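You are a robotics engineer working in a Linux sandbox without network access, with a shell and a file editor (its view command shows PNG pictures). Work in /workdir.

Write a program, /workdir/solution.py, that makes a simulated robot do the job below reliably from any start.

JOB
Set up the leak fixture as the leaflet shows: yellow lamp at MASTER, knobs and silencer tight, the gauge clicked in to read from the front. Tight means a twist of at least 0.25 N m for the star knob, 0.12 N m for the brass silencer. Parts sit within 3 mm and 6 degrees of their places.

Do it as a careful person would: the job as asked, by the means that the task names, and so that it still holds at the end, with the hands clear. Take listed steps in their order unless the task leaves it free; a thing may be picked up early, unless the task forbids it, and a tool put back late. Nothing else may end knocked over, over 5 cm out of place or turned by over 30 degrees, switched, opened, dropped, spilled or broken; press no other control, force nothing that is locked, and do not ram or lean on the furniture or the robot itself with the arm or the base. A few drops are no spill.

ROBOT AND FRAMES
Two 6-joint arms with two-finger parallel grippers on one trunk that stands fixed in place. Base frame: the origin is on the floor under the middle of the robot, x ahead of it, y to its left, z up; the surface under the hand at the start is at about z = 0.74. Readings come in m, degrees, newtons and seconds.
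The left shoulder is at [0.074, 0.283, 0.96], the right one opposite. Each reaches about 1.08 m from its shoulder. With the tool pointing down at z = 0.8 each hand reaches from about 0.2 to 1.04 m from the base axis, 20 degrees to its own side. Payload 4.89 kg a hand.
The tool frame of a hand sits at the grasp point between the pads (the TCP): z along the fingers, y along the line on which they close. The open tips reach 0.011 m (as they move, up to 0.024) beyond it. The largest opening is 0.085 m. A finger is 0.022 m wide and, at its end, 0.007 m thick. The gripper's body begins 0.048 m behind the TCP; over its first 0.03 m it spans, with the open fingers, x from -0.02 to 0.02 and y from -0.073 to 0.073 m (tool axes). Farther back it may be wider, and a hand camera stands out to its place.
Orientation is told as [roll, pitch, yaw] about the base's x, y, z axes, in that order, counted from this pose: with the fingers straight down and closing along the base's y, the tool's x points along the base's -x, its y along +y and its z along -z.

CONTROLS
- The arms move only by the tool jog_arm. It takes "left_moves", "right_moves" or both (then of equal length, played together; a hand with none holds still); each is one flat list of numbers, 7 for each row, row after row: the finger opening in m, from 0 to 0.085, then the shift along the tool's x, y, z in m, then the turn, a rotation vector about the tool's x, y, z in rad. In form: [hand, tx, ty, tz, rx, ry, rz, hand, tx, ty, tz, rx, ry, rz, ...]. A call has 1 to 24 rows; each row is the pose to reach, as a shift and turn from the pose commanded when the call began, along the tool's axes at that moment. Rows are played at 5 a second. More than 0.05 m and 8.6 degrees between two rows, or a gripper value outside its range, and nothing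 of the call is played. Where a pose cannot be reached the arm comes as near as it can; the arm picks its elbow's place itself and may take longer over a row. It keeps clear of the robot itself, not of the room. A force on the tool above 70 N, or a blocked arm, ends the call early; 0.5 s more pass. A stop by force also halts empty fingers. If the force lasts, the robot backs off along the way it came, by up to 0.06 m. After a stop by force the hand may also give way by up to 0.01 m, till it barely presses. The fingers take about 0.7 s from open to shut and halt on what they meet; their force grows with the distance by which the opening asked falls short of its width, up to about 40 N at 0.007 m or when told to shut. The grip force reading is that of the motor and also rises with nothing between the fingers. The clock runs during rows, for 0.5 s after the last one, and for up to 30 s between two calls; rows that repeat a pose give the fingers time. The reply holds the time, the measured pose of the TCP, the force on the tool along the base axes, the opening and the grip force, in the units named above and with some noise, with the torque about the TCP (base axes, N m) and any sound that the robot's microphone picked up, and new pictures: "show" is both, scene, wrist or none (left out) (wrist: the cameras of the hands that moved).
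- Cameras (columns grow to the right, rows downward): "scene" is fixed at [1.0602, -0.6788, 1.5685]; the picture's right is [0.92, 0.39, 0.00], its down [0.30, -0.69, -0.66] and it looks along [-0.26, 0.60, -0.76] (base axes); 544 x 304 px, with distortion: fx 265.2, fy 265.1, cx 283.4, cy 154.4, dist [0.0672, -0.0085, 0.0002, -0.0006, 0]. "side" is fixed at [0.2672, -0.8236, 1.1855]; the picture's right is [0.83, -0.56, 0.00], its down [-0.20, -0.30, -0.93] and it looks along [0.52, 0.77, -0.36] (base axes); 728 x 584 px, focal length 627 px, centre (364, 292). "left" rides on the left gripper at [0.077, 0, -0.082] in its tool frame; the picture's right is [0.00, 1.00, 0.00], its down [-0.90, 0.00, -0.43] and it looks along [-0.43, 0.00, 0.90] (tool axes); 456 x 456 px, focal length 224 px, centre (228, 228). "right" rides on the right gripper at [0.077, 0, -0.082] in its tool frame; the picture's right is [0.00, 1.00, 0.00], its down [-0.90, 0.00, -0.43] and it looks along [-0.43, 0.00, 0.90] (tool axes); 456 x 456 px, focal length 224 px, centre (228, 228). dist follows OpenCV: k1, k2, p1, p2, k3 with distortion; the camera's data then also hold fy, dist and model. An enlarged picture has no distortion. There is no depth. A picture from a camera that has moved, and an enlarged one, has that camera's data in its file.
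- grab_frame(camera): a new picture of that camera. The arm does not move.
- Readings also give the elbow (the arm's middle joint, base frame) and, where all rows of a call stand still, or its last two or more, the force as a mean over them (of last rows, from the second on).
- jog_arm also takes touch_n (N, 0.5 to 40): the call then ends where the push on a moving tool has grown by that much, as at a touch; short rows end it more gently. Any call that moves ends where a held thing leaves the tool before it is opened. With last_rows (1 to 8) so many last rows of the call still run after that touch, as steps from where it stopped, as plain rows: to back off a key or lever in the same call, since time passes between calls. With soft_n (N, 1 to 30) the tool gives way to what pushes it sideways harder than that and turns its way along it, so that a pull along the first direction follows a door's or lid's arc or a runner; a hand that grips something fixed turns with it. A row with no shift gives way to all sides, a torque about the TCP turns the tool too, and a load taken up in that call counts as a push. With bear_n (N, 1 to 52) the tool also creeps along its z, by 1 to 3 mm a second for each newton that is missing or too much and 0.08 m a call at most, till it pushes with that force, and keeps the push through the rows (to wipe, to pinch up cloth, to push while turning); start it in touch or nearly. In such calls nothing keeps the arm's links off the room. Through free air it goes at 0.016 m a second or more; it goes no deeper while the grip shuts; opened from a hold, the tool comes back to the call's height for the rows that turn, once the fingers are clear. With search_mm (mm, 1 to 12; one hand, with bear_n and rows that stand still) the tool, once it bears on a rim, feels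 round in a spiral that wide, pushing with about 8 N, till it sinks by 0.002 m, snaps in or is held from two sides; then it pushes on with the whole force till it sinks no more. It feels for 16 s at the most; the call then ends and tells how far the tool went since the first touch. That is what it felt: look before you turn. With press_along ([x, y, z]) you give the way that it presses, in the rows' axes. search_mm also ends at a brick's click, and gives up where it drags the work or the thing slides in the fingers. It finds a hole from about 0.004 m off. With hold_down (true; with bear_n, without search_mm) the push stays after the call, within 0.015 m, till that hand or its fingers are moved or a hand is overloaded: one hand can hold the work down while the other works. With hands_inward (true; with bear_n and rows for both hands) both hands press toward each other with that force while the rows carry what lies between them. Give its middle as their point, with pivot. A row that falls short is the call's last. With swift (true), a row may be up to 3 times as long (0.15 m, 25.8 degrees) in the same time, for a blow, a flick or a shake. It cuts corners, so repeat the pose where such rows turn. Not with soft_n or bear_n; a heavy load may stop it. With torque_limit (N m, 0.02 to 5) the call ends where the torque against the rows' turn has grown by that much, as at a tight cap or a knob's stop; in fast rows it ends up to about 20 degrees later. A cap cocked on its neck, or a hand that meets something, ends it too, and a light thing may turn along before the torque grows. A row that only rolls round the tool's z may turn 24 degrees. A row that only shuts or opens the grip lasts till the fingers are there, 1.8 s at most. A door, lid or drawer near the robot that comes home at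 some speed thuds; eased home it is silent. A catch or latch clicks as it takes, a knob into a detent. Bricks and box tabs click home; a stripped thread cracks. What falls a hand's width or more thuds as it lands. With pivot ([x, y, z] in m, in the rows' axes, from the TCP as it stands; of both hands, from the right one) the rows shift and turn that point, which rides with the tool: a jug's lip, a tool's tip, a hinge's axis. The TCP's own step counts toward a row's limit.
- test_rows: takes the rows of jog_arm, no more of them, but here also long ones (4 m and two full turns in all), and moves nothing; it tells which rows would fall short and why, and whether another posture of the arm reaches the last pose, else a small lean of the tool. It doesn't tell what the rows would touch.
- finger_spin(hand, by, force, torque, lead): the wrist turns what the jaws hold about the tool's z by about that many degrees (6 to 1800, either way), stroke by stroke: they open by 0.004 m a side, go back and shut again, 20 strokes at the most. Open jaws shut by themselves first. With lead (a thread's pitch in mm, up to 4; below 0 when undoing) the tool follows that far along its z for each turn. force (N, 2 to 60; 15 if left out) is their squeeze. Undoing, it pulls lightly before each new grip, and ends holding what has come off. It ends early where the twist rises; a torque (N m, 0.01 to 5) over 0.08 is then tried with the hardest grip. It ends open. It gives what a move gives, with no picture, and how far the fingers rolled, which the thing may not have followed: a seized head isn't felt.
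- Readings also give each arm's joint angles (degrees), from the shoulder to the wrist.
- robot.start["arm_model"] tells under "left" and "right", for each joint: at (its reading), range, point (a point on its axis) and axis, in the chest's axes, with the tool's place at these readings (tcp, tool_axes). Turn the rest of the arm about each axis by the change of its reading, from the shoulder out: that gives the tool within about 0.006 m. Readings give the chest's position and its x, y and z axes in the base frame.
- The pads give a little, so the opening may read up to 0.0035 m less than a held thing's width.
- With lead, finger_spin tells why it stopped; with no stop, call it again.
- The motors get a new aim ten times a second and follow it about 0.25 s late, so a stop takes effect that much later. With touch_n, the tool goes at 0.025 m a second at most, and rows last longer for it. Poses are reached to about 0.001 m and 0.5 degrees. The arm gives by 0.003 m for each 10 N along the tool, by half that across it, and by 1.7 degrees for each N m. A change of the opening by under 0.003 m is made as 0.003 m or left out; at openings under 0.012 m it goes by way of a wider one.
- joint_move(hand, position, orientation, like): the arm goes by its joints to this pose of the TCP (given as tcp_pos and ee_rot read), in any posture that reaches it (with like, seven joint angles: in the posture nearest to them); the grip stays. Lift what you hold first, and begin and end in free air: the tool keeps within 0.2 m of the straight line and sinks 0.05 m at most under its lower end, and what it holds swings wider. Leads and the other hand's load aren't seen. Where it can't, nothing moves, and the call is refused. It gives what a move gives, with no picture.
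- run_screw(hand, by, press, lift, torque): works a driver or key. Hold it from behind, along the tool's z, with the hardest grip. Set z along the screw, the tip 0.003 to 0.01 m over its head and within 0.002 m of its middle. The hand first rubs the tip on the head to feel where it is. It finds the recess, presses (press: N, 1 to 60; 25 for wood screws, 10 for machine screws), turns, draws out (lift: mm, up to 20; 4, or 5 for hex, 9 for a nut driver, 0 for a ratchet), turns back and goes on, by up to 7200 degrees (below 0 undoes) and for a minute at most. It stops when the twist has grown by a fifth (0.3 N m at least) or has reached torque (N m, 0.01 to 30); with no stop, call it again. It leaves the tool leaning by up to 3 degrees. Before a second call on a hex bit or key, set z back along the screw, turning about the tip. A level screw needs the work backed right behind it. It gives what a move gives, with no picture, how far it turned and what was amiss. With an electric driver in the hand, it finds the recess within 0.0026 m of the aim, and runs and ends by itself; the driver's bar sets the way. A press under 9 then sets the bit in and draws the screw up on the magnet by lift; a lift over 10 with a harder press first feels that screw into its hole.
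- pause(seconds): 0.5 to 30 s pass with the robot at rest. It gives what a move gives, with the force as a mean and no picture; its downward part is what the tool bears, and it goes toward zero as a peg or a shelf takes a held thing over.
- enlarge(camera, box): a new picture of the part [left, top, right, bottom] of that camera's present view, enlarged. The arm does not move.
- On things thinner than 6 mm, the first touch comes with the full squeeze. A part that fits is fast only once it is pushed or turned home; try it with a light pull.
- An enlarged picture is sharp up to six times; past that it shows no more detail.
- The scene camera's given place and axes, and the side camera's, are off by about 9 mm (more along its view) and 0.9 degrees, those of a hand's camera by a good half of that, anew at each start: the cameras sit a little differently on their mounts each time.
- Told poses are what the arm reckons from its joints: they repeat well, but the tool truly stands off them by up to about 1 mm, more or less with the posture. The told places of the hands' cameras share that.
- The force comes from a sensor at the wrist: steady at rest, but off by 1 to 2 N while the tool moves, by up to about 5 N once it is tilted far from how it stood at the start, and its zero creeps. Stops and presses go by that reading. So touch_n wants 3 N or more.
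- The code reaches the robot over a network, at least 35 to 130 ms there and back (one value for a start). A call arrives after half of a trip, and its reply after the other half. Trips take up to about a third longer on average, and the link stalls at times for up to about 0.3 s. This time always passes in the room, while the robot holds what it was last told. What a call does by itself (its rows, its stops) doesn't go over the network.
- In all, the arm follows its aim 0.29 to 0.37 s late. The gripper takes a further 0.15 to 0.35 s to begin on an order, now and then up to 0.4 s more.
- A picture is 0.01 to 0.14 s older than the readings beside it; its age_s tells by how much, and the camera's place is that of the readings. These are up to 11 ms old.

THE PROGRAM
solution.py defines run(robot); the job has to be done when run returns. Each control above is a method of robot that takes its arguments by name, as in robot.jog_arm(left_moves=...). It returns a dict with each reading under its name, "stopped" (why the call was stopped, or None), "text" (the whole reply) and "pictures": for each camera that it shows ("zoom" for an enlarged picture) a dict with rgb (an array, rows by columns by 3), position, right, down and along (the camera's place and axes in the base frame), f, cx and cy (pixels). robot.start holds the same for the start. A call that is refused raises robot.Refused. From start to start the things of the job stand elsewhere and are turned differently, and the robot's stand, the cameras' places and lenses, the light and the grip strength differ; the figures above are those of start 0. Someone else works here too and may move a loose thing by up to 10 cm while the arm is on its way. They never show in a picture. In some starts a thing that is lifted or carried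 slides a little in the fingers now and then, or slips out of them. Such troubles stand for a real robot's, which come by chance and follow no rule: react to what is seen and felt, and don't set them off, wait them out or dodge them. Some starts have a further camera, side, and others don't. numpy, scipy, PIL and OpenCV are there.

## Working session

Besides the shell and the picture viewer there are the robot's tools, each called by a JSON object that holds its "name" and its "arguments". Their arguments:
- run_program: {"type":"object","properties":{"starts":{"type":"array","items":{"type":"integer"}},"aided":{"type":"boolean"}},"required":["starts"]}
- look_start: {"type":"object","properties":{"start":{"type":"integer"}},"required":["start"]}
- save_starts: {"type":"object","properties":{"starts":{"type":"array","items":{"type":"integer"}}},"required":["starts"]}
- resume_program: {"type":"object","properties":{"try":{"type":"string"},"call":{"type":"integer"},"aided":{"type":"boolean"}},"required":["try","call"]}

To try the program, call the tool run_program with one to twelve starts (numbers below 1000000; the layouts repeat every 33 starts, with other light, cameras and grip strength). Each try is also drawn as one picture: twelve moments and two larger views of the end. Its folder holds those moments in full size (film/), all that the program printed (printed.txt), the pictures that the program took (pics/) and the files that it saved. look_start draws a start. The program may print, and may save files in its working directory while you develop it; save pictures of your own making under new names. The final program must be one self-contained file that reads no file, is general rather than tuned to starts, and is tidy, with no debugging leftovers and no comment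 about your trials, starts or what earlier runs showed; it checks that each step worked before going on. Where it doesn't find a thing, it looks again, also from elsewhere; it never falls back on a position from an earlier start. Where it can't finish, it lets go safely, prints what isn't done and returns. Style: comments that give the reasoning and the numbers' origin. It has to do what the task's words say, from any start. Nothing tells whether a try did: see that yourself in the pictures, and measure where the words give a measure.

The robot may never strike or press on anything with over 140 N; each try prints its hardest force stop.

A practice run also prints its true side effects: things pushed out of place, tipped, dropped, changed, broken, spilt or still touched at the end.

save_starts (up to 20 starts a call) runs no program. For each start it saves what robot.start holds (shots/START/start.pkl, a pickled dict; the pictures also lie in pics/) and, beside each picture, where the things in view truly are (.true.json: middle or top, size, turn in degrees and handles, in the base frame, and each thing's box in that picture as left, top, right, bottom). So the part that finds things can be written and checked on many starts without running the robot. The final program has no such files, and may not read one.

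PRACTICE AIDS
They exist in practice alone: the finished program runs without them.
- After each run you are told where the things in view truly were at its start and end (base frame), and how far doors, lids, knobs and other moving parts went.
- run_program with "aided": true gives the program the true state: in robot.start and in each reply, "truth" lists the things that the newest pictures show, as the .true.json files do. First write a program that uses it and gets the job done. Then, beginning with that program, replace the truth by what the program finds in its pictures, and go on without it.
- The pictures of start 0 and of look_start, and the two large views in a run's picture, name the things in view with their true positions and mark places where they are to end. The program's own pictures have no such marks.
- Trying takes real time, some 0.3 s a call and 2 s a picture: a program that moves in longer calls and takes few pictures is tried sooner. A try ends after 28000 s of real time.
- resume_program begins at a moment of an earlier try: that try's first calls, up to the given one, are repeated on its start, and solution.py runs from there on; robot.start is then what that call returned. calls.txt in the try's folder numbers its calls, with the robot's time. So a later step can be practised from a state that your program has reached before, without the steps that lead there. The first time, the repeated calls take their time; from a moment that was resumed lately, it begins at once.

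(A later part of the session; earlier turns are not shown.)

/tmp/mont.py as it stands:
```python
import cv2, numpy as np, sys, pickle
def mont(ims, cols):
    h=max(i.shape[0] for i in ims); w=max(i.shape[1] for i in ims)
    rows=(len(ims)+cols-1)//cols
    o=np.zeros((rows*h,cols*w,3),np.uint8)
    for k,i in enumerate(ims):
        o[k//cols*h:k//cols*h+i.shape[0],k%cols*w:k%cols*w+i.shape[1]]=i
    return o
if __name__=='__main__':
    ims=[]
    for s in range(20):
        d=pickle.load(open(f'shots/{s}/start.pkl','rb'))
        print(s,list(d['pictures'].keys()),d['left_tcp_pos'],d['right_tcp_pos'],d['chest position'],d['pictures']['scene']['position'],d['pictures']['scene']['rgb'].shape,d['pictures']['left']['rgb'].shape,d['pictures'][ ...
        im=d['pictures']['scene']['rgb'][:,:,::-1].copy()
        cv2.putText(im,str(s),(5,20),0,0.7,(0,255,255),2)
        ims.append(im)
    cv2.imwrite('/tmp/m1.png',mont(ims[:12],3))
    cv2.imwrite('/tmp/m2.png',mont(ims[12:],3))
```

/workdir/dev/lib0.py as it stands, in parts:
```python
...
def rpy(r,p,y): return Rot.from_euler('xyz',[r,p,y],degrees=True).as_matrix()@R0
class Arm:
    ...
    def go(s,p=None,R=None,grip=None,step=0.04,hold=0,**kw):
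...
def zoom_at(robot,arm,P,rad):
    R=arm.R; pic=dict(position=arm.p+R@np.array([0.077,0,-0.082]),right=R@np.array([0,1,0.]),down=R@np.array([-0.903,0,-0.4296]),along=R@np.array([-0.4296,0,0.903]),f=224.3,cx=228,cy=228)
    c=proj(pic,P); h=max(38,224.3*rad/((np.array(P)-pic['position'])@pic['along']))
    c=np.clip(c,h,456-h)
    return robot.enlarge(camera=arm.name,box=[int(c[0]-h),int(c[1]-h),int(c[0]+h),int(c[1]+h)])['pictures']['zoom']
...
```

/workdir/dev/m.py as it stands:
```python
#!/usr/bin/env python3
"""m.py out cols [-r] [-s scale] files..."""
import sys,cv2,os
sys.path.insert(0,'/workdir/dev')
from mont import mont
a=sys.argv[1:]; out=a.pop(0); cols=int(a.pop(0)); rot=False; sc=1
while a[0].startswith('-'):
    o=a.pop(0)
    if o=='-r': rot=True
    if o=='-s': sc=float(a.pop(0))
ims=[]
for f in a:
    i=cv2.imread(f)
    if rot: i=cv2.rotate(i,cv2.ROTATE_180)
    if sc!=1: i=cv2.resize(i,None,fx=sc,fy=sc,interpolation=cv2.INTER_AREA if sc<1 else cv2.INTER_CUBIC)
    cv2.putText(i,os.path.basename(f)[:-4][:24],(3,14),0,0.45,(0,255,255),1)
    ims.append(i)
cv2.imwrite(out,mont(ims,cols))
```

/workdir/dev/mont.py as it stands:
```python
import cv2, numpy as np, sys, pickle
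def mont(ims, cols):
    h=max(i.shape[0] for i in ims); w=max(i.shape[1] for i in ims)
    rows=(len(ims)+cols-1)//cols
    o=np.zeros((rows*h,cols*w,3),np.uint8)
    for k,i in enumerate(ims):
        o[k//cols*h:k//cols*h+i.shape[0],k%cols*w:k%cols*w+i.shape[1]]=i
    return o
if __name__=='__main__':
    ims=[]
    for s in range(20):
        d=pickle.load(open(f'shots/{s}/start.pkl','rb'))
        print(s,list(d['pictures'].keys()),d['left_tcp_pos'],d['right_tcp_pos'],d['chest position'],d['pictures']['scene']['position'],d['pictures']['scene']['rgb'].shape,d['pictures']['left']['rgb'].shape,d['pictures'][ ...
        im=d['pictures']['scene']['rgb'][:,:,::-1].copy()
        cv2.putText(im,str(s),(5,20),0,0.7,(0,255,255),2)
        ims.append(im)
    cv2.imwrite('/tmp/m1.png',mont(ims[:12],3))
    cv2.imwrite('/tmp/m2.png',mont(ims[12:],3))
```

View /tmp/a.png

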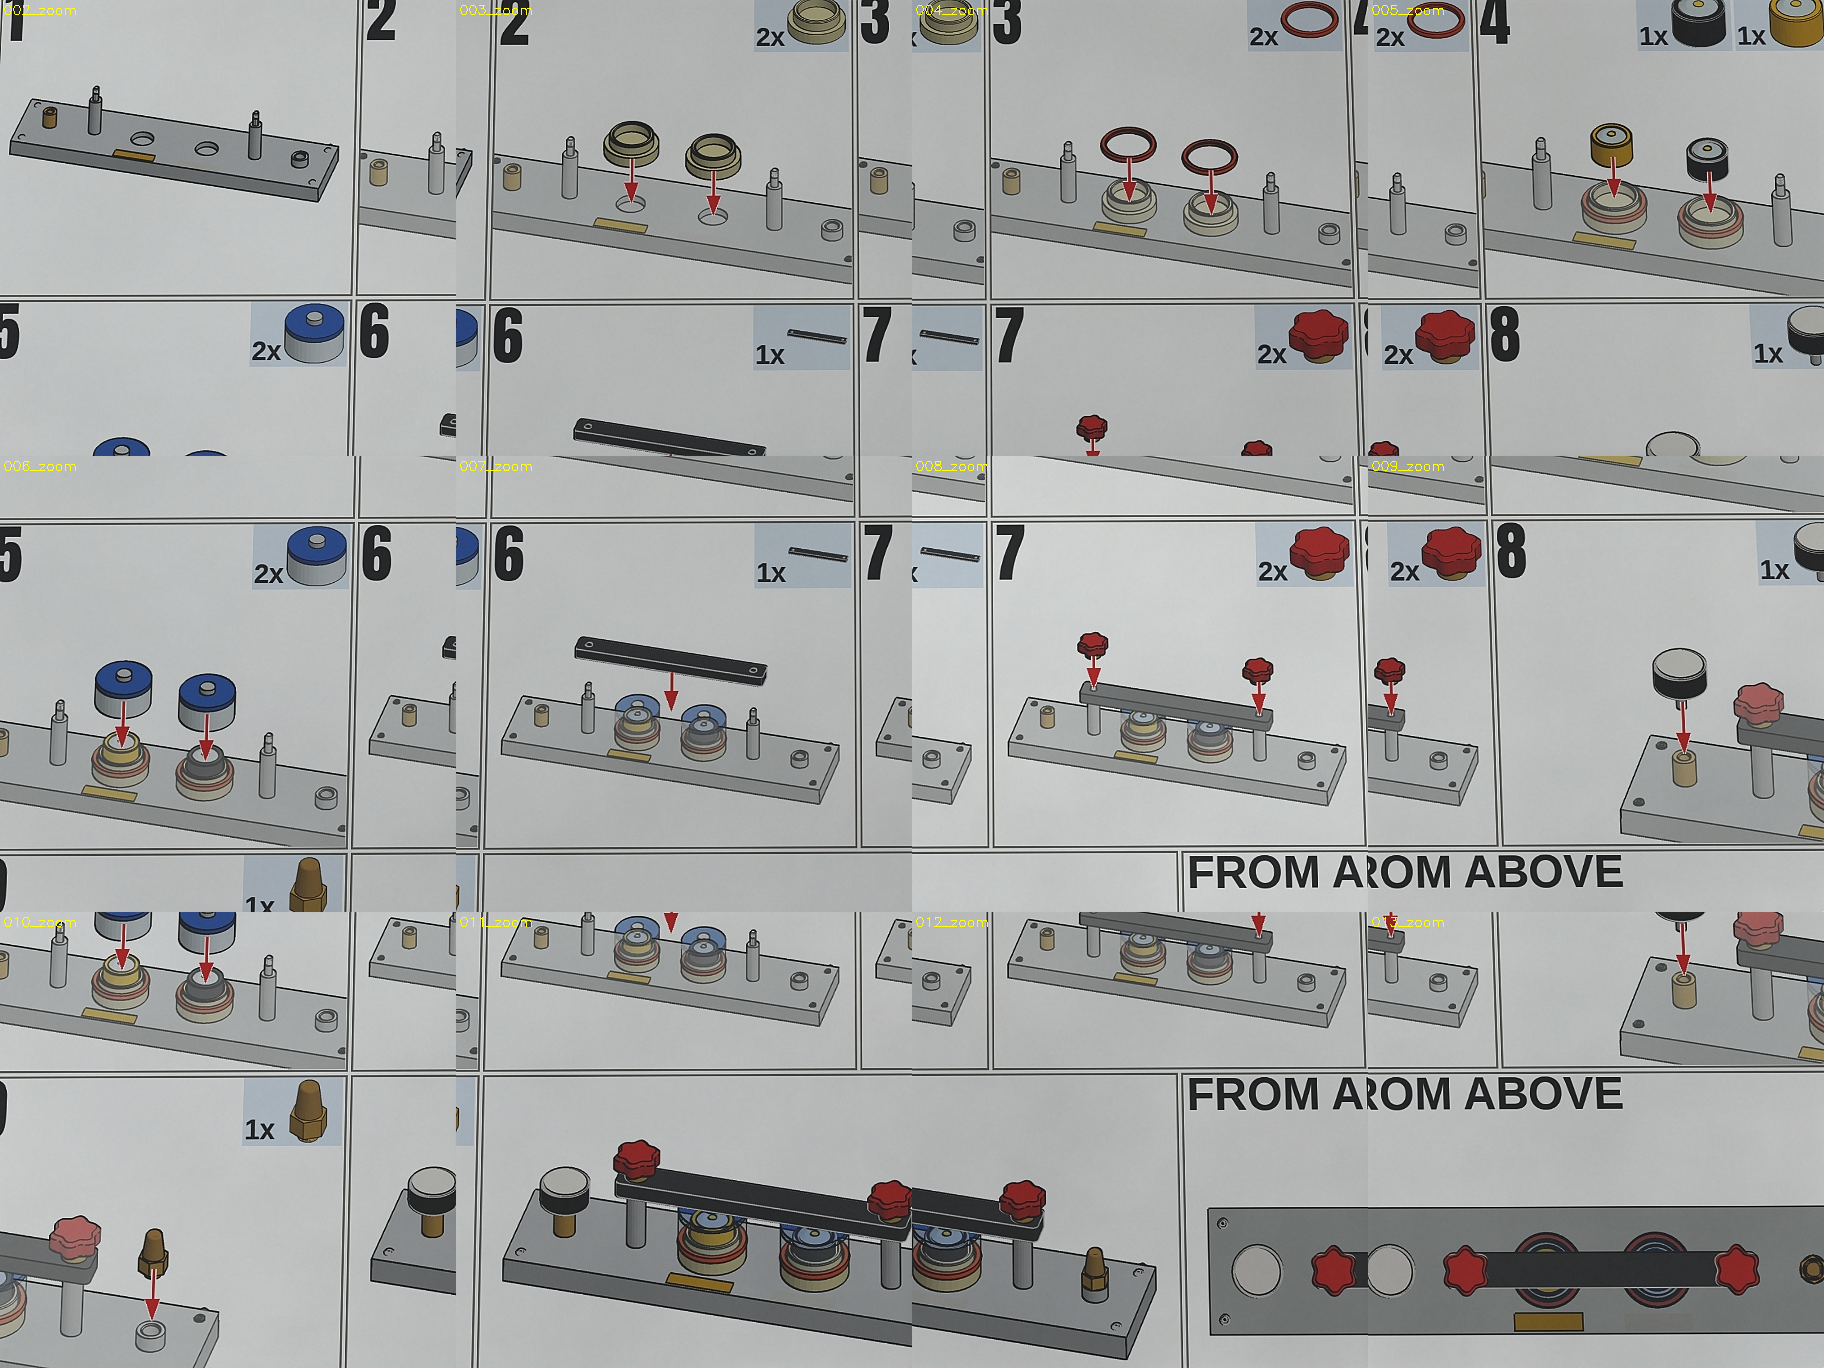

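View /tmp/b.png

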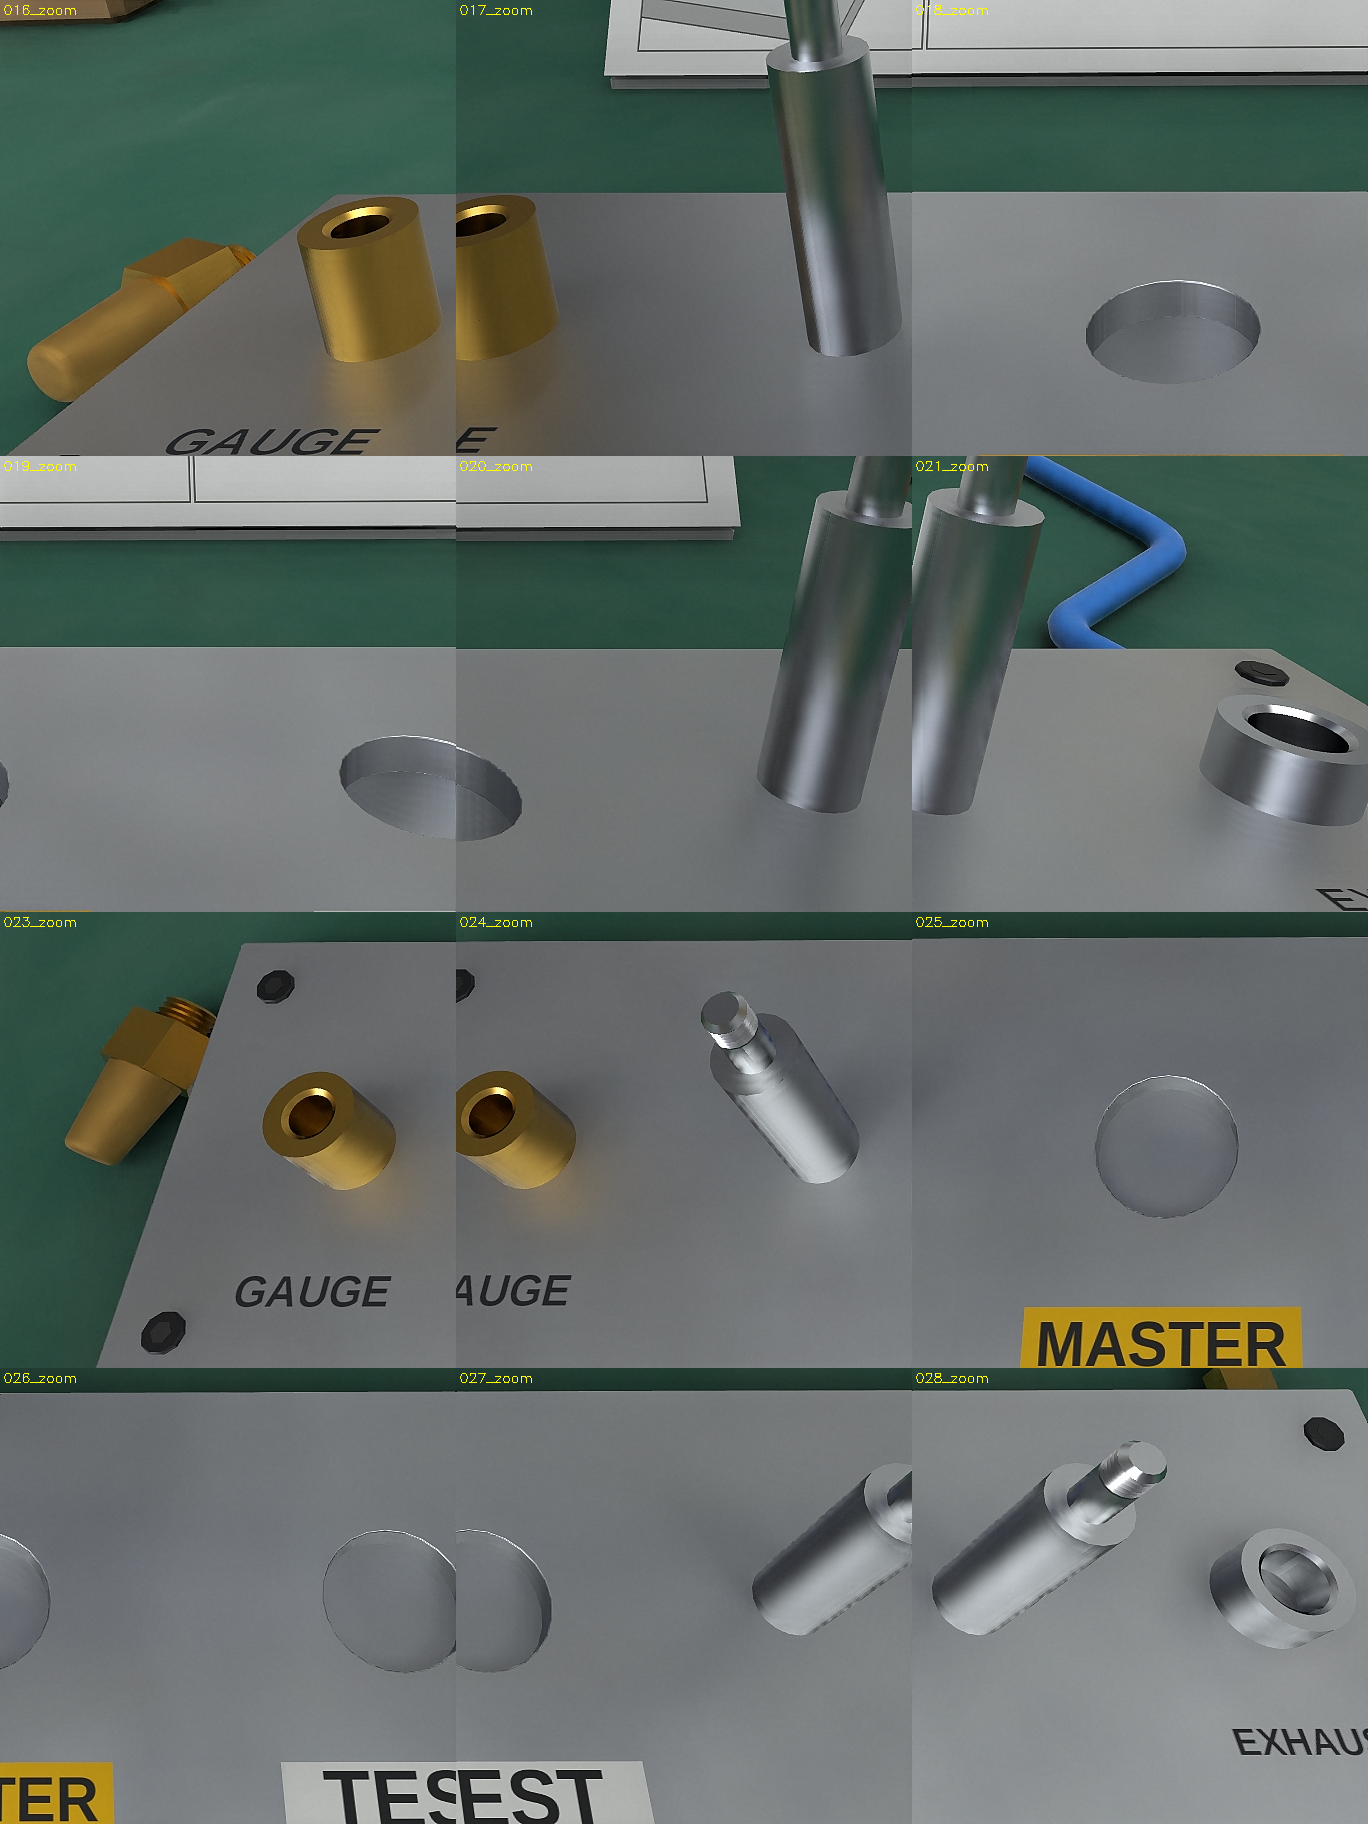

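View /tmp/c.png

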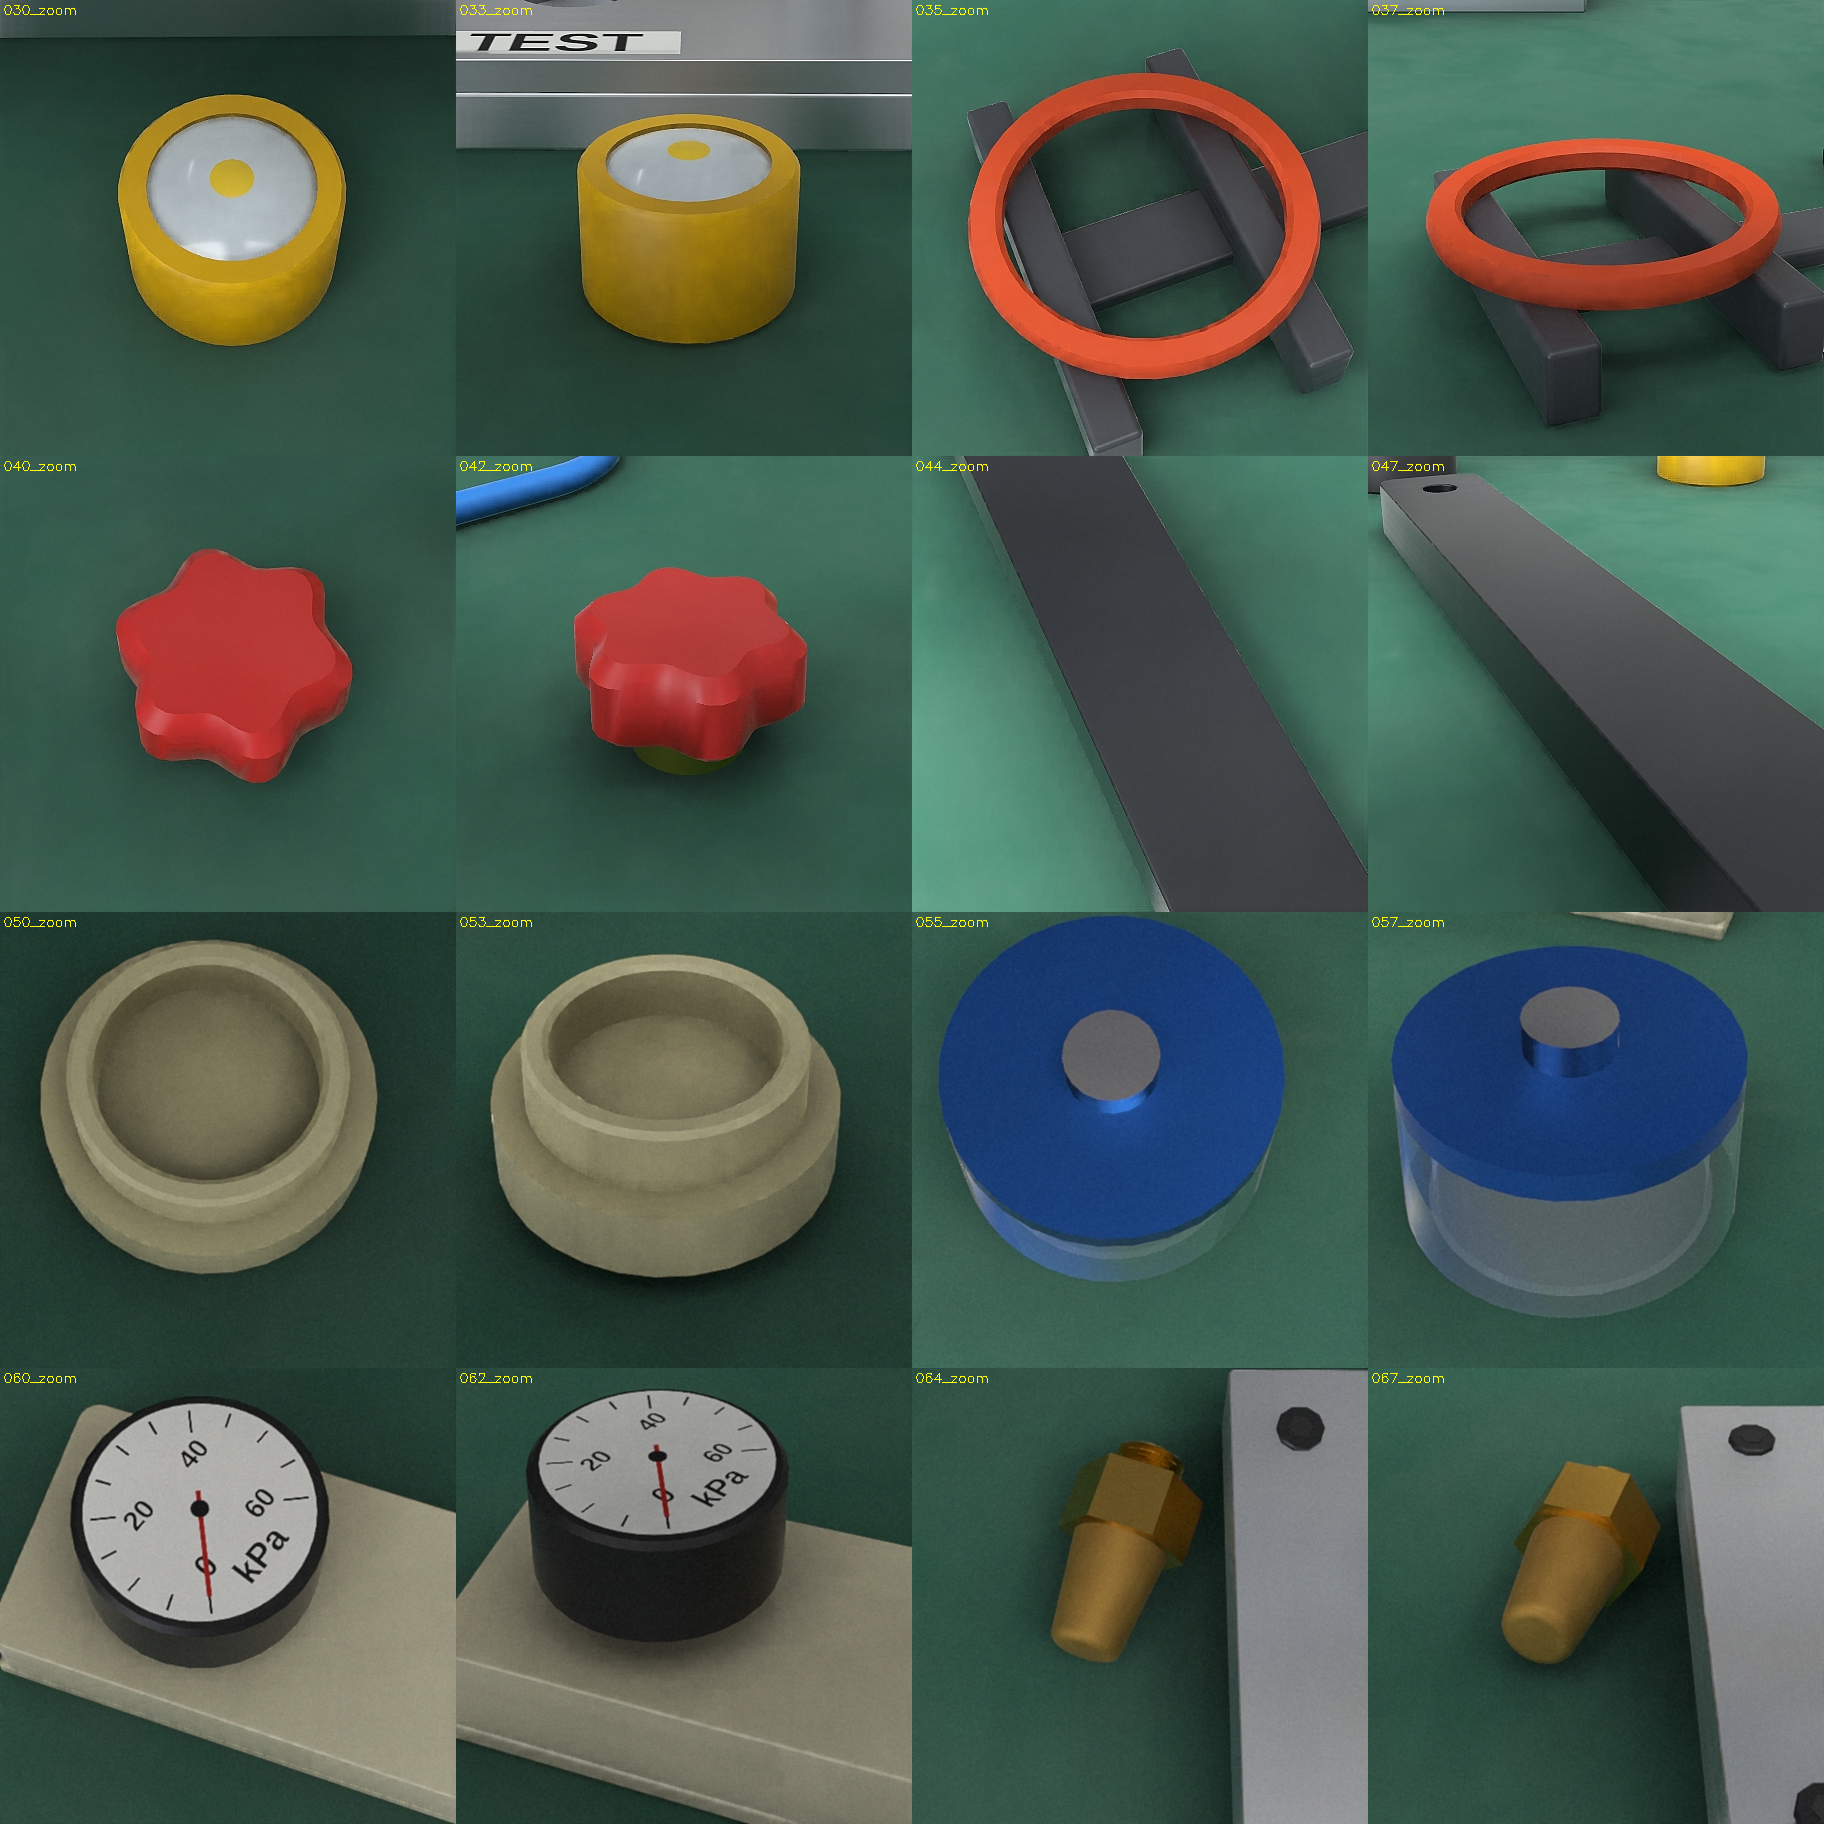

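```bash
cd /workdir; cat > dev/ortho.py <<'E'
import numpy as np, cv2, pickle, sys
sys.path.insert(0,'/workdir/dev')
from mont import mont
def proj(pic,P):
    d=P-np.array(pic['position']); z=d@np.array(pic['along']); x=d@np.array(pic['right'])/z; y=d@np.array(pic['down'])/z
    if 'dist' in pic:
        k1,k2,p1,p2,k3=pic['dist'][:5]; r2=x*x+y*y; k=1+k1*r2+k2*r2*r2+k3*r2**3
        x,y=x*k+2*p1*x*y+p2*(r2+2*x*x),y*k+p1*(r2+2*y*y)+2*p2*x*y
    u=pic['cx']+pic['f']*x; v=pic['cy']+pic.get('fy',pic['f'])*y
    u[z<0.02]=-1e4
    return u,v
def ortho(pic,z,x0,x1,y0,y1,res):
    xs=np.arange(x1,x0,-res); ys=np.arange(y1,y0,-res)
    X,Y=np.meshgrid(xs,ys,indexing='ij'); P=np.stack([X,Y,np.full_like(X,z)],-1)
    u,v=proj(pic,P)
    return cv2.remap(pic['rgb'],(u-.5).astype('f4'),(v-.5).astype('f4'),cv2.INTER_LINEAR)
if __name__=='__main__':
    ims=[]
    for s in range(20):
        d=pickle.load(open(f'shots/{s}/start.pkl','rb'))
        print(s,{k:(v['rgb'].shape,v.get('model'),v.get('dist')) for k,v in d['pictures'].items() if k in('scene','side')})
        o=ortho(d['pictures']['scene'],0.76,0.4,1.25,-0.65,0.7,0.003)[:,:,::-1].copy()
        for yy in (0.42,-0.42): cv2.circle(o,(int((0.7-yy)/.003),int((1.25-0.06)/.003)),int(.925/.003),(0,0,255),1)
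        cv2.putText(o,str(s),(5,20),0,0.7,(0,255,255),2)
        ims.append(o)
    cv2.imwrite('/tmp/a.png',mont(ims,4))
E
python3 dev/ortho.py; cat runs/004_start0/pics/022_right.json
```

```text
0 {'scene': ((304, 544, 3), 'radial', array([ 0.0672, -0.0085,  0.0002, -0.0006,  0.    ])), 'side': ((584, 728, 3), None, None)}
1 {'scene': ((304, 544, 3), 'radial', array([ 0.0672, -0.0085,  0.0002, -0.0006,  0.    ])), 'side': ((584, 728, 3), None, None)}
2 {'scene': ((304, 544, 3), 'radial', array([ 0.0672, -0.0085,  0.0002, -0.0006,  0.    ])), 'side': ((584, 728, 3), None, None)}
3 {'scene': ((304, 544, 3), 'radial', array([ 0.0672, -0.0085,  0.0002, -0.0006,  0.    ])), 'side': ((584, 728, 3), None, None)}
4 {'scene': ((304, 544, 3), 'radial', array([ 0.0672, -0.0085,  0.0002, -0.0006,  0.    ])), 'side': ((584, 728, 3), None, None)}
5 {'scene': ((304, 544, 3), 'radial', array([ 0.0672, -0.0085,  0.0002, -0.0006,  0.    ])), 'side': ((584, 728, 3), None, None)}
6 {'scene': ((304, 544, 3), 'radial', array([ 0.0672, -0.0085,  0.0002, -0.0006,  0.    ])), 'side': ((584, 728, 3), None, None)}
7 {'scene': ((304, 544, 3), 'radial', array([ 0.0672, -0.0085,  0.0002, -0.0006,  0.    ])), 'side': ((584, 728, 3), None, None)}
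8 {'scene': ((304, 544, 3), 'radial', array([ 0.0672, -0.0085,  0.0002, -0.0006,  0.    ])), 'side': ((584, 728, 3), None, None)}
9 {'scene': ((304, 544, 3), 'radial', array([ 0.0672, -0.0085,  0.0002, -0.0006,  0.    ])), 'side': ((584, 728, 3), None, None)}
10 {'scene': ((304, 544, 3), 'radial', array([ 0.0672, -0.0085,  0.0002, -0.0006,  0.    ])), 'side': ((584, 728, 3), None, None)}
11 {'scene': ((304, 544, 3), 'radial', array([ 0.0672, -0.0085,  0.0002, -0.0006,  0.    ])), 'side': ((584, 728, 3), None, None)}
12 {'scene': ((304, 544, 3), 'radial', array([ 0.0672, -0.0085,  0.0002, -0.0006,  0.    ])), 'side': ((584, 728, 3), None, None)}
13 {'scene': ((304, 544, 3), 'radial', array([ 0.0672, -0.0085,  0.0002, -0.0006,  0.    ])), 'side': ((584, 728, 3), None, None)}
14 {'scene': ((304, 544, 3), 'radial', array([ 0.0672, -0.0085,  0.0002, -0.0006,  0.    ])), 'side': ((584, 728, 3), None, None)}
15 {'scene': ((304, 544, 3), 'radial', array([ 0.0672, -0.0085,  0.0002, -0.0006,  0.    ])), 'side': ((584, 728, 3), None, None)}
16 {'scene': ((304, 544, 3), 'radial', array([ 0.0672, -0.0085,  0.0002, -0.0006,  0.    ])), 'side': ((584, 728, 3), None, None)}
17 {'scene': ((304, 544, 3), 'radial', array([ 0.0672, -0.0085,  0.0002, -0.0006,  0.    ])), 'side': ((584, 728, 3), None, None)}
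18 {'scene': ((304, 544, 3), 'radial', array([ 0.0672, -0.0085,  0.0002, -0.0006,  0.    ])), 'side': ((584, 728, 3), None, None)}
19 {'scene': ((304, 544, 3), 'radial', array([ 0.0672, -0.0085,  0.0002, -0.0006,  0.    ])), 'side': ((584, 728, 3), None, None)}
{"position": [0.7966, -0.0204, 1.0544], "right": [0.0039, 1.0, 0.0021], "down": [0.8395, -0.0045, 0.5434], "along": [0.5434, -0.0003, -0.8395], "f": 224.3, "cx": 228.0, "cy": 228.0, "age_s": 0.091}
```

View /tmp/a.png

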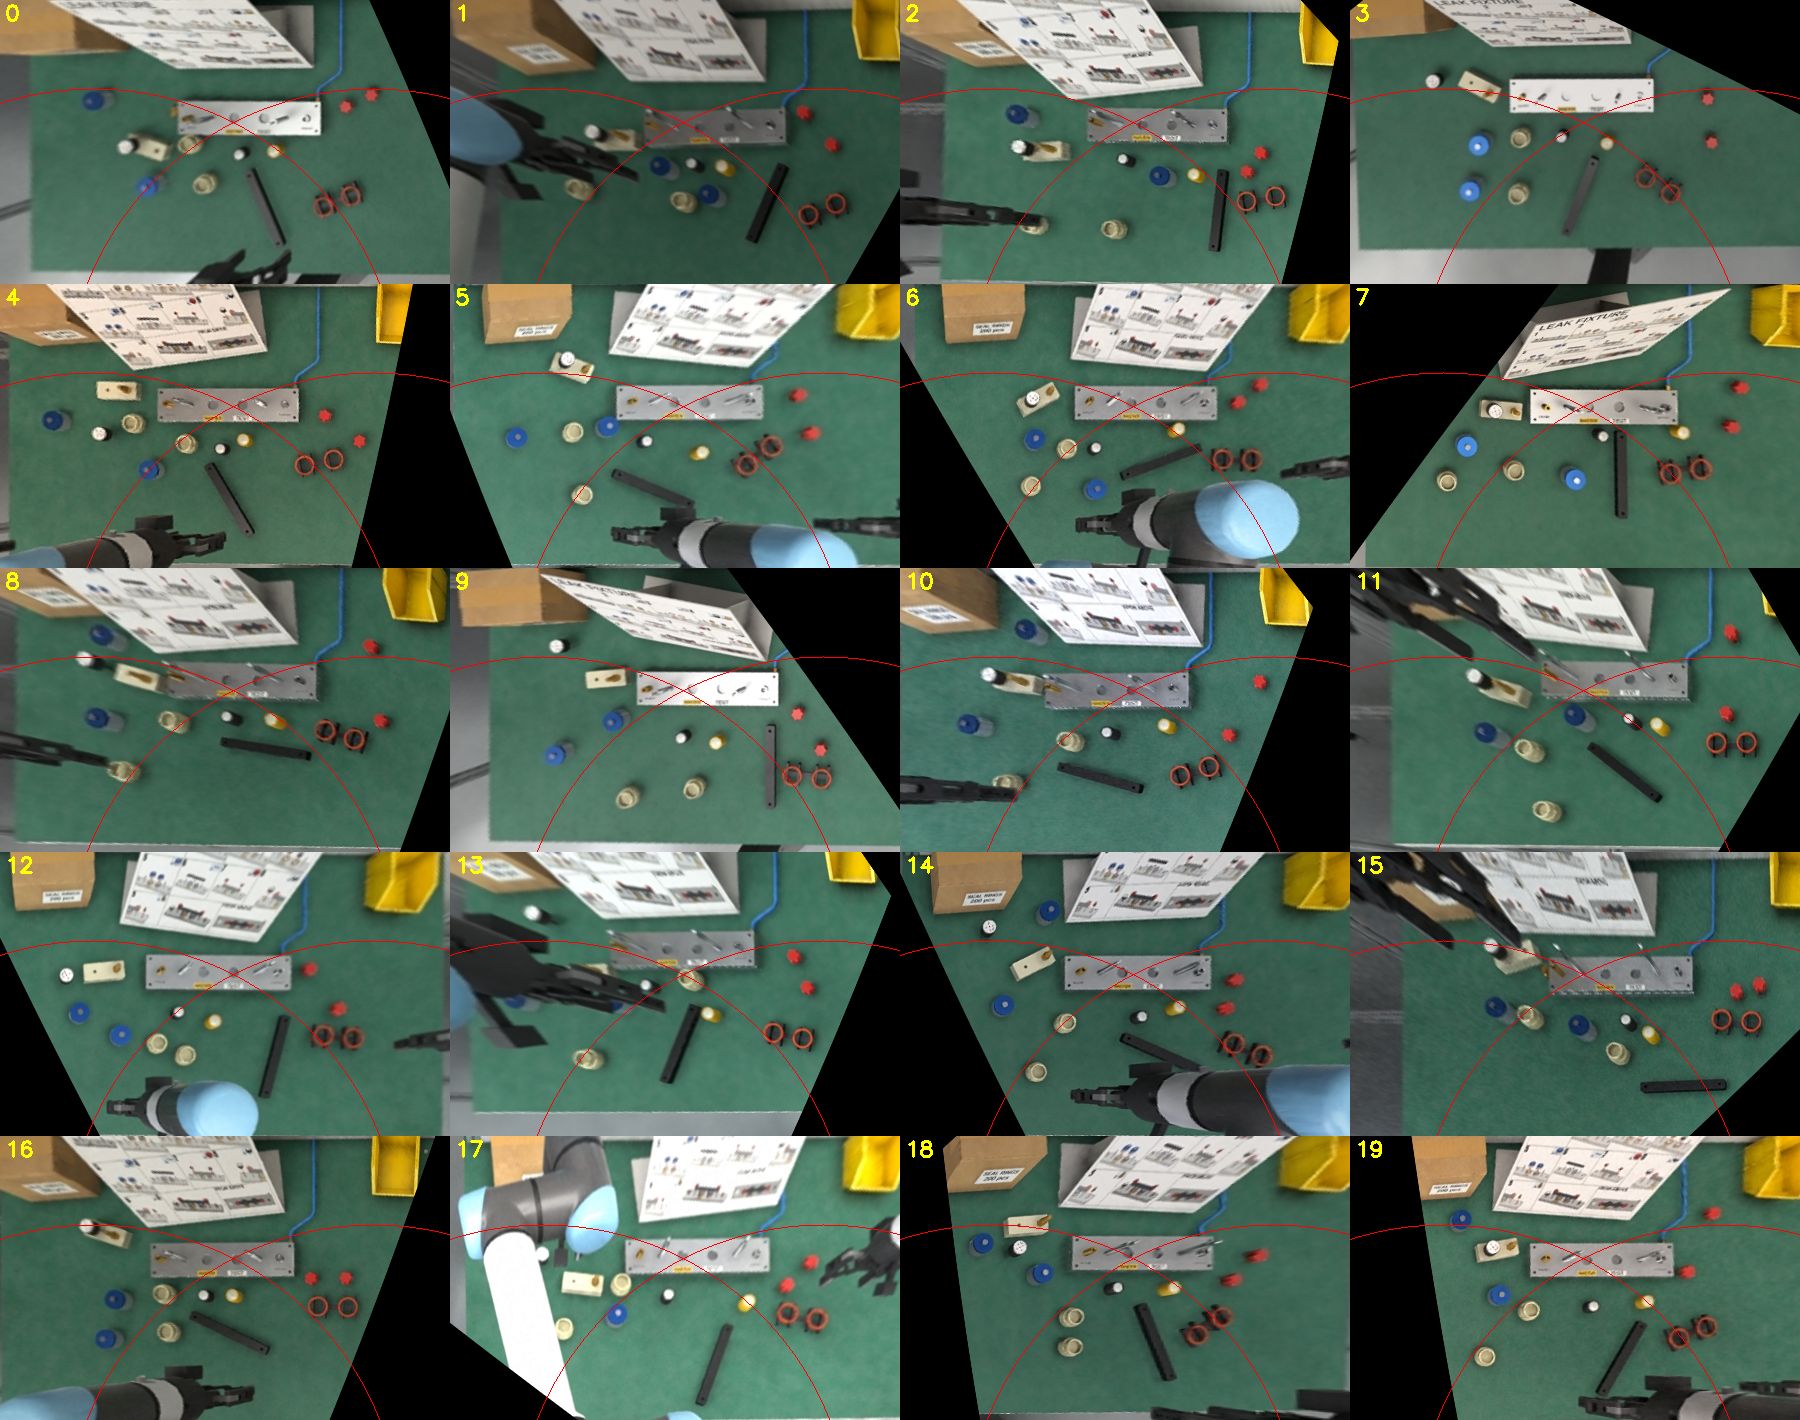

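```bash
cd /workdir/dev; cat > e2.py <<'E'
def run(robot):
    L=Arm(robot,'left'); R=Arm(robot,'right')
    def pose(yaw,tilt): return Rot.from_euler('z',yaw,degrees=True).as_matrix()@rpy(0,-tilt,0)
    def shot(A,p,yaw,tilt,zooms=()):
        r=A.go(p,pose(yaw,tilt),hold=3,show='wrist')
        print(A.name,np.round(np.array(p)-A.p,4),r[A.name+'_ee_rot'],r[A.name+'_joint angles'],r['stopped'])
        for P,rad in zooms: zoom_at(robot,A,P,rad)
    L.go([0.55,0.45,1.05],pose(0,0))
    for A,sg in ((R,-1),(L,1)):
        y=-0.04+sg*0.12
        for yaw in (0,-sg*60,-sg*120,sg*60,0):
            shot(A,[0.82,y,0.92],yaw,0)
        shot(A,[0.88,-0.04,0.95],0,20)
        shot(A,[0.80,-0.04,0.90],0,35)
        shot(A,[0.72,-0.04,1.02],0,0)
        shot(A,[0.86,y,0.92],-sg*90,25)
        ys=(-0.21,-0.155,-0.085) if sg<0 else (0.13,0.07,0.0)
        for yaw,tilt,dx in((0,10,0.02),(0,45,-0.04),(-sg*70,15,0)):
            for yy in ys:
                shot(A,[0.885+dx,yy,0.89],yaw,tilt,[([0.89,yy,0.79],0.05)])
        A.go([0.7,sg*0.3,1.0],pose(0,0))
        A.go([0.55,sg*0.45,1.05],pose(0,0))
E
cat lib0.py e2.py > ../solution.py
```

```text
(no output)
```

{"name": "run_program", "arguments": {"starts": [0], "aided": true}}

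```text
start 0: the program ran to its end; ended at 110 s after 61 calls; force stops 0; side effects: none; picture: runs/005_start0/film.png
truly, at the start (base frame, m): nylon nest middle [0.688, 0.089, 0.755], turned -48.0 degrees; seal ring middle [0.62, -0.272, 0.754], turned -68.0 degrees; master marker lamp middle [0.791, -0.125, 0.753], turned 44.0 degrees; test bell middle [0.682, 0.253, 0.758], turned 165.0 degrees; nylon nest middle [0.809, 0.134, 0.755], turned 166.0 degrees; seal ring middle [0.654, -0.356, 0.754], turned -68.0 degrees; marker lamp middle [0.779, -0.019, 0.753], turned -91.0 degrees; test bell middle [0.94, 0.416, 0.758], turned 127.0 degrees; clamp bar middle [0.609, -0.088, 0.747], turned -157.0 degrees; star knob middle [0.927, -0.342, 0.752], turned -75.0 degrees; star knob middle [0.962, -0.419, 0.752], turned -118.0 degrees; pressure gauge middle [0.809, 0.294, 0.767], turned -39.0 degrees; brass silencer middle [0.91, 0.185, 0.751], turned 162.0 degrees; seal rest middle [0.637, -0.314, 0.746], turned -68.0 degrees; fittings holder middle [0.8, 0.268, 0.75], turned -109.0 degrees
truly, at the end (base frame, m): nylon nest middle [0.688, 0.089, 0.755], turned -48.0 degrees; seal ring middle [0.62, -0.272, 0.754], turned -68.0 degrees; master marker lamp middle [0.791, -0.125, 0.753], turned 44.0 degrees; test bell middle [0.682, 0.253, 0.758], turned 165.0 degrees; nylon nest middle [0.809, 0.134, 0.755], turned 166.0 degrees; seal ring middle [0.654, -0.356, 0.754], turned -68.0 degrees; marker lamp middle [0.779, -0.019, 0.753], turned -91.0 degrees; test bell middle [0.94, 0.416, 0.758], turned 127.0 degrees; clamp bar middle [0.609, -0.088, 0.747], turned -157.0 degrees; star knob middle [0.927, -0.342, 0.752], turned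 -75.0 degrees; star knob middle [0.962, -0.419, 0.752], turned -118.0 degrees; pressure gauge middle [0.809, 0.294, 0.767], turned -39.0 degrees; brass silencer middle [0.91, 0.185, 0.751], turned 162.0 degrees; seal rest middle [0.637, -0.314, 0.746], turned -68.0 degrees; fittings holder middle [0.8, 0.268, 0.75], turned -109.0 degrees
.0003] [-0.1, -10.2, 0.1] [9.2, 56.1, 0.0, 46.5, 112.7, 91.8, 8.9] None
right [0.0005 0.0004 0.0005] [0.1, -9.9, 0.0] [13.7, 61.2, 0.0, 36.7, 107.6, 92.2, 13.6] None
right [ 0.0003 -0.0003 -0.0002] [0.0, -44.9, -0.1] [7.0, 42.9, 0.0, 92.6, 180.3, 95.1, 5.1] None
right [ 0.     -0.0001 -0.0002] [-0.1, -44.9, -0.1] [11.8, 44.8, 0.0, 88.7, 177.7, 98.4, 8.5] None
right [ 0.0006 -0.0001  0.0002] [0.0, -44.9, -0.1] [17.6, 47.8, 0.0, 82.4, 173.7, 102.5, 12.8] None
right [ 0.0005 -0.0002  0.0002] [0.1, -15.0, 69.9] [1.2, 51.3, 0.0, 55.3, 112.0, 76.0, -68.0] None
right [0.     0.0006 0.    ] [0.1, -15.0, 69.9] [5.1, 53.3, 0.0, 51.6, 111.4, 76.4, -64.1] None
right [0.0002 0.0005 0.0001] [0.1, -15.0, 69.9] [9.9, 57.0, 0.0, 44.9, 109.4, 77.0, -59.2] None
left [ 0.0006  0.0009 -0.0001] [-0.1, 0.0, 0.0] [14.9, 51.8, 0.0, 47.1, 99.0, 90.0, 14.9] None
left [ 0.0006  0.0009 -0.0003] [-0.1, -0.1, -60.1] [14.9, 51.8, 0.0, 47.1, 98.9, 89.9, -45.3] None
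left [ 0.0006  0.001  -0.0004] [-0.1, -0.1, -120.0] [14.9, 51.9, 0.0, 46.9, 98.7, 89.9, -105.1] None
left [ 0.0002  0.001  -0.0003] [0.0, -0.1, 59.8] [14.9, 51.9, 0.0, 46.9, 98.9, 90.1, 74.7] None
left [ 0.0005  0.0006 -0.0005] [-0.1, -0.2, 0.0] [14.9, 51.7, 0.0, 47.3, 99.2, 90.0, 14.9] None
left [0.0005 0.0004 0.0001] [-0.2, -19.9, 0.1] [23.1, 61.0, 0.0, 31.9, 111.4, 97.6, 21.9] None
left [ 0.001   0.0004 -0.0003] [-0.3, -35.0, 0.0] [27.2, 48.7, 0.0, 71.1, 151.8, 105.0, 22.9] None
left [ 0.001   0.0002 -0.0004] [0.0, 0.0, -0.1] [25.3, 45.0, 0.0, 44.7, 89.8, 90.0, 25.3] None
left [ 0.0001  0.0007 -0.0002] [0.1, -25.2, -89.9] [7.3, 53.2, 0.0, 48.9, 105.6, 65.1, -81.8] None
left [0.0003 0.0004 0.    ] [-0.2, -10.0, -0.1] [10.8, 57.8, 0.0, 43.3, 110.9, 91.6, 10.5] None
left [0.0008 0.0004 0.0004] [-0.1, -10.0, -0.1] [14.8, 62.5, 0.0, 34.1, 106.2, 92.4, 14.5] None
left [0.0003 0.0005 0.0002] [-0.1, -10.0, -0.1] [19.1, 73.0, 0.0, 12.9, 95.4, 93.1, 18.8] None
left [ 0.0006  0.0004 -0.0002] [-0.1, -45.0, 0.0] [13.9, 45.8, 0.0, 86.7, 176.6, 99.7, 9.9] None
left [ 0.0004  0.0006 -0.0002] [-0.1, -45.0, 0.0] [18.8, 48.5, 0.0, 80.9, 172.8, 103.0, 13.5] None
left [0.0007 0.0001 0.0002] [-0.1, -44.9, 0.0] [24.0, 52.4, 0.0, 72.8, 167.6, 106.6, 17.5] None
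left [0.0002 0.0002 0.0001] [0.0, -15.2, -70.0] [6.8, 54.4, 0.0, 49.7, 111.1, 76.5, -62.4] None
left [0.0001 0.0005 0.    ] [0.0, -15.2, -70.0] [10.9, 57.9, 0.0, 43.2, 109.1, 77.0, -58.3] None
left [ 0.0009  0.0003 -0.0005] [0.0, -15.2, -70.0] [15.5, 63.7, 0.0, 32.1, 104.7, 77.7, -53.6] None
```

```bash
cd /workdir/runs/005_start0/pics; /workdir/dev/m.py /tmp/a.png 5 -s 0.8 $(ls *_right.png | sed -n 2,11p); ls *.png | tr '\n' ' '
```

```text
000_left.png 000_right.png 000_scene.png 000_side.png 002_right.png 003_right.png 005_right.png 006_right.png 008_right.png 009_right.png 010_right.png 012_right.png 013_right.png 014_right.png 016_right.png 017_zoom.png 018_right.png 020_zoom.png 021_right.png 022_zoom.png 023_right.png 024_zoom.png 025_right.png 027_zoom.png 028_right.png 029_zoom.png 030_right.png 032_zoom.png 033_right.png 034_zoom.png 035_right.png 036_zoom.png 040_left.png 042_left.png 043_left.png 045_left.png 047_left.png 048_left.png 049_left.png 051_left.png 052_left.png 053_left.png 055_left.png 056_zoom.png 057_left.png 059_zoom.png 060_left.png 061_zoom.png 062_left.png 063_zoom.png 064_left.png 066_zoom.png 067_left.png 068_zoom.png 069_left.png 071_zoom.png 072_left.png 073_zoom.png 074_left.png 075_zoom.png 
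```

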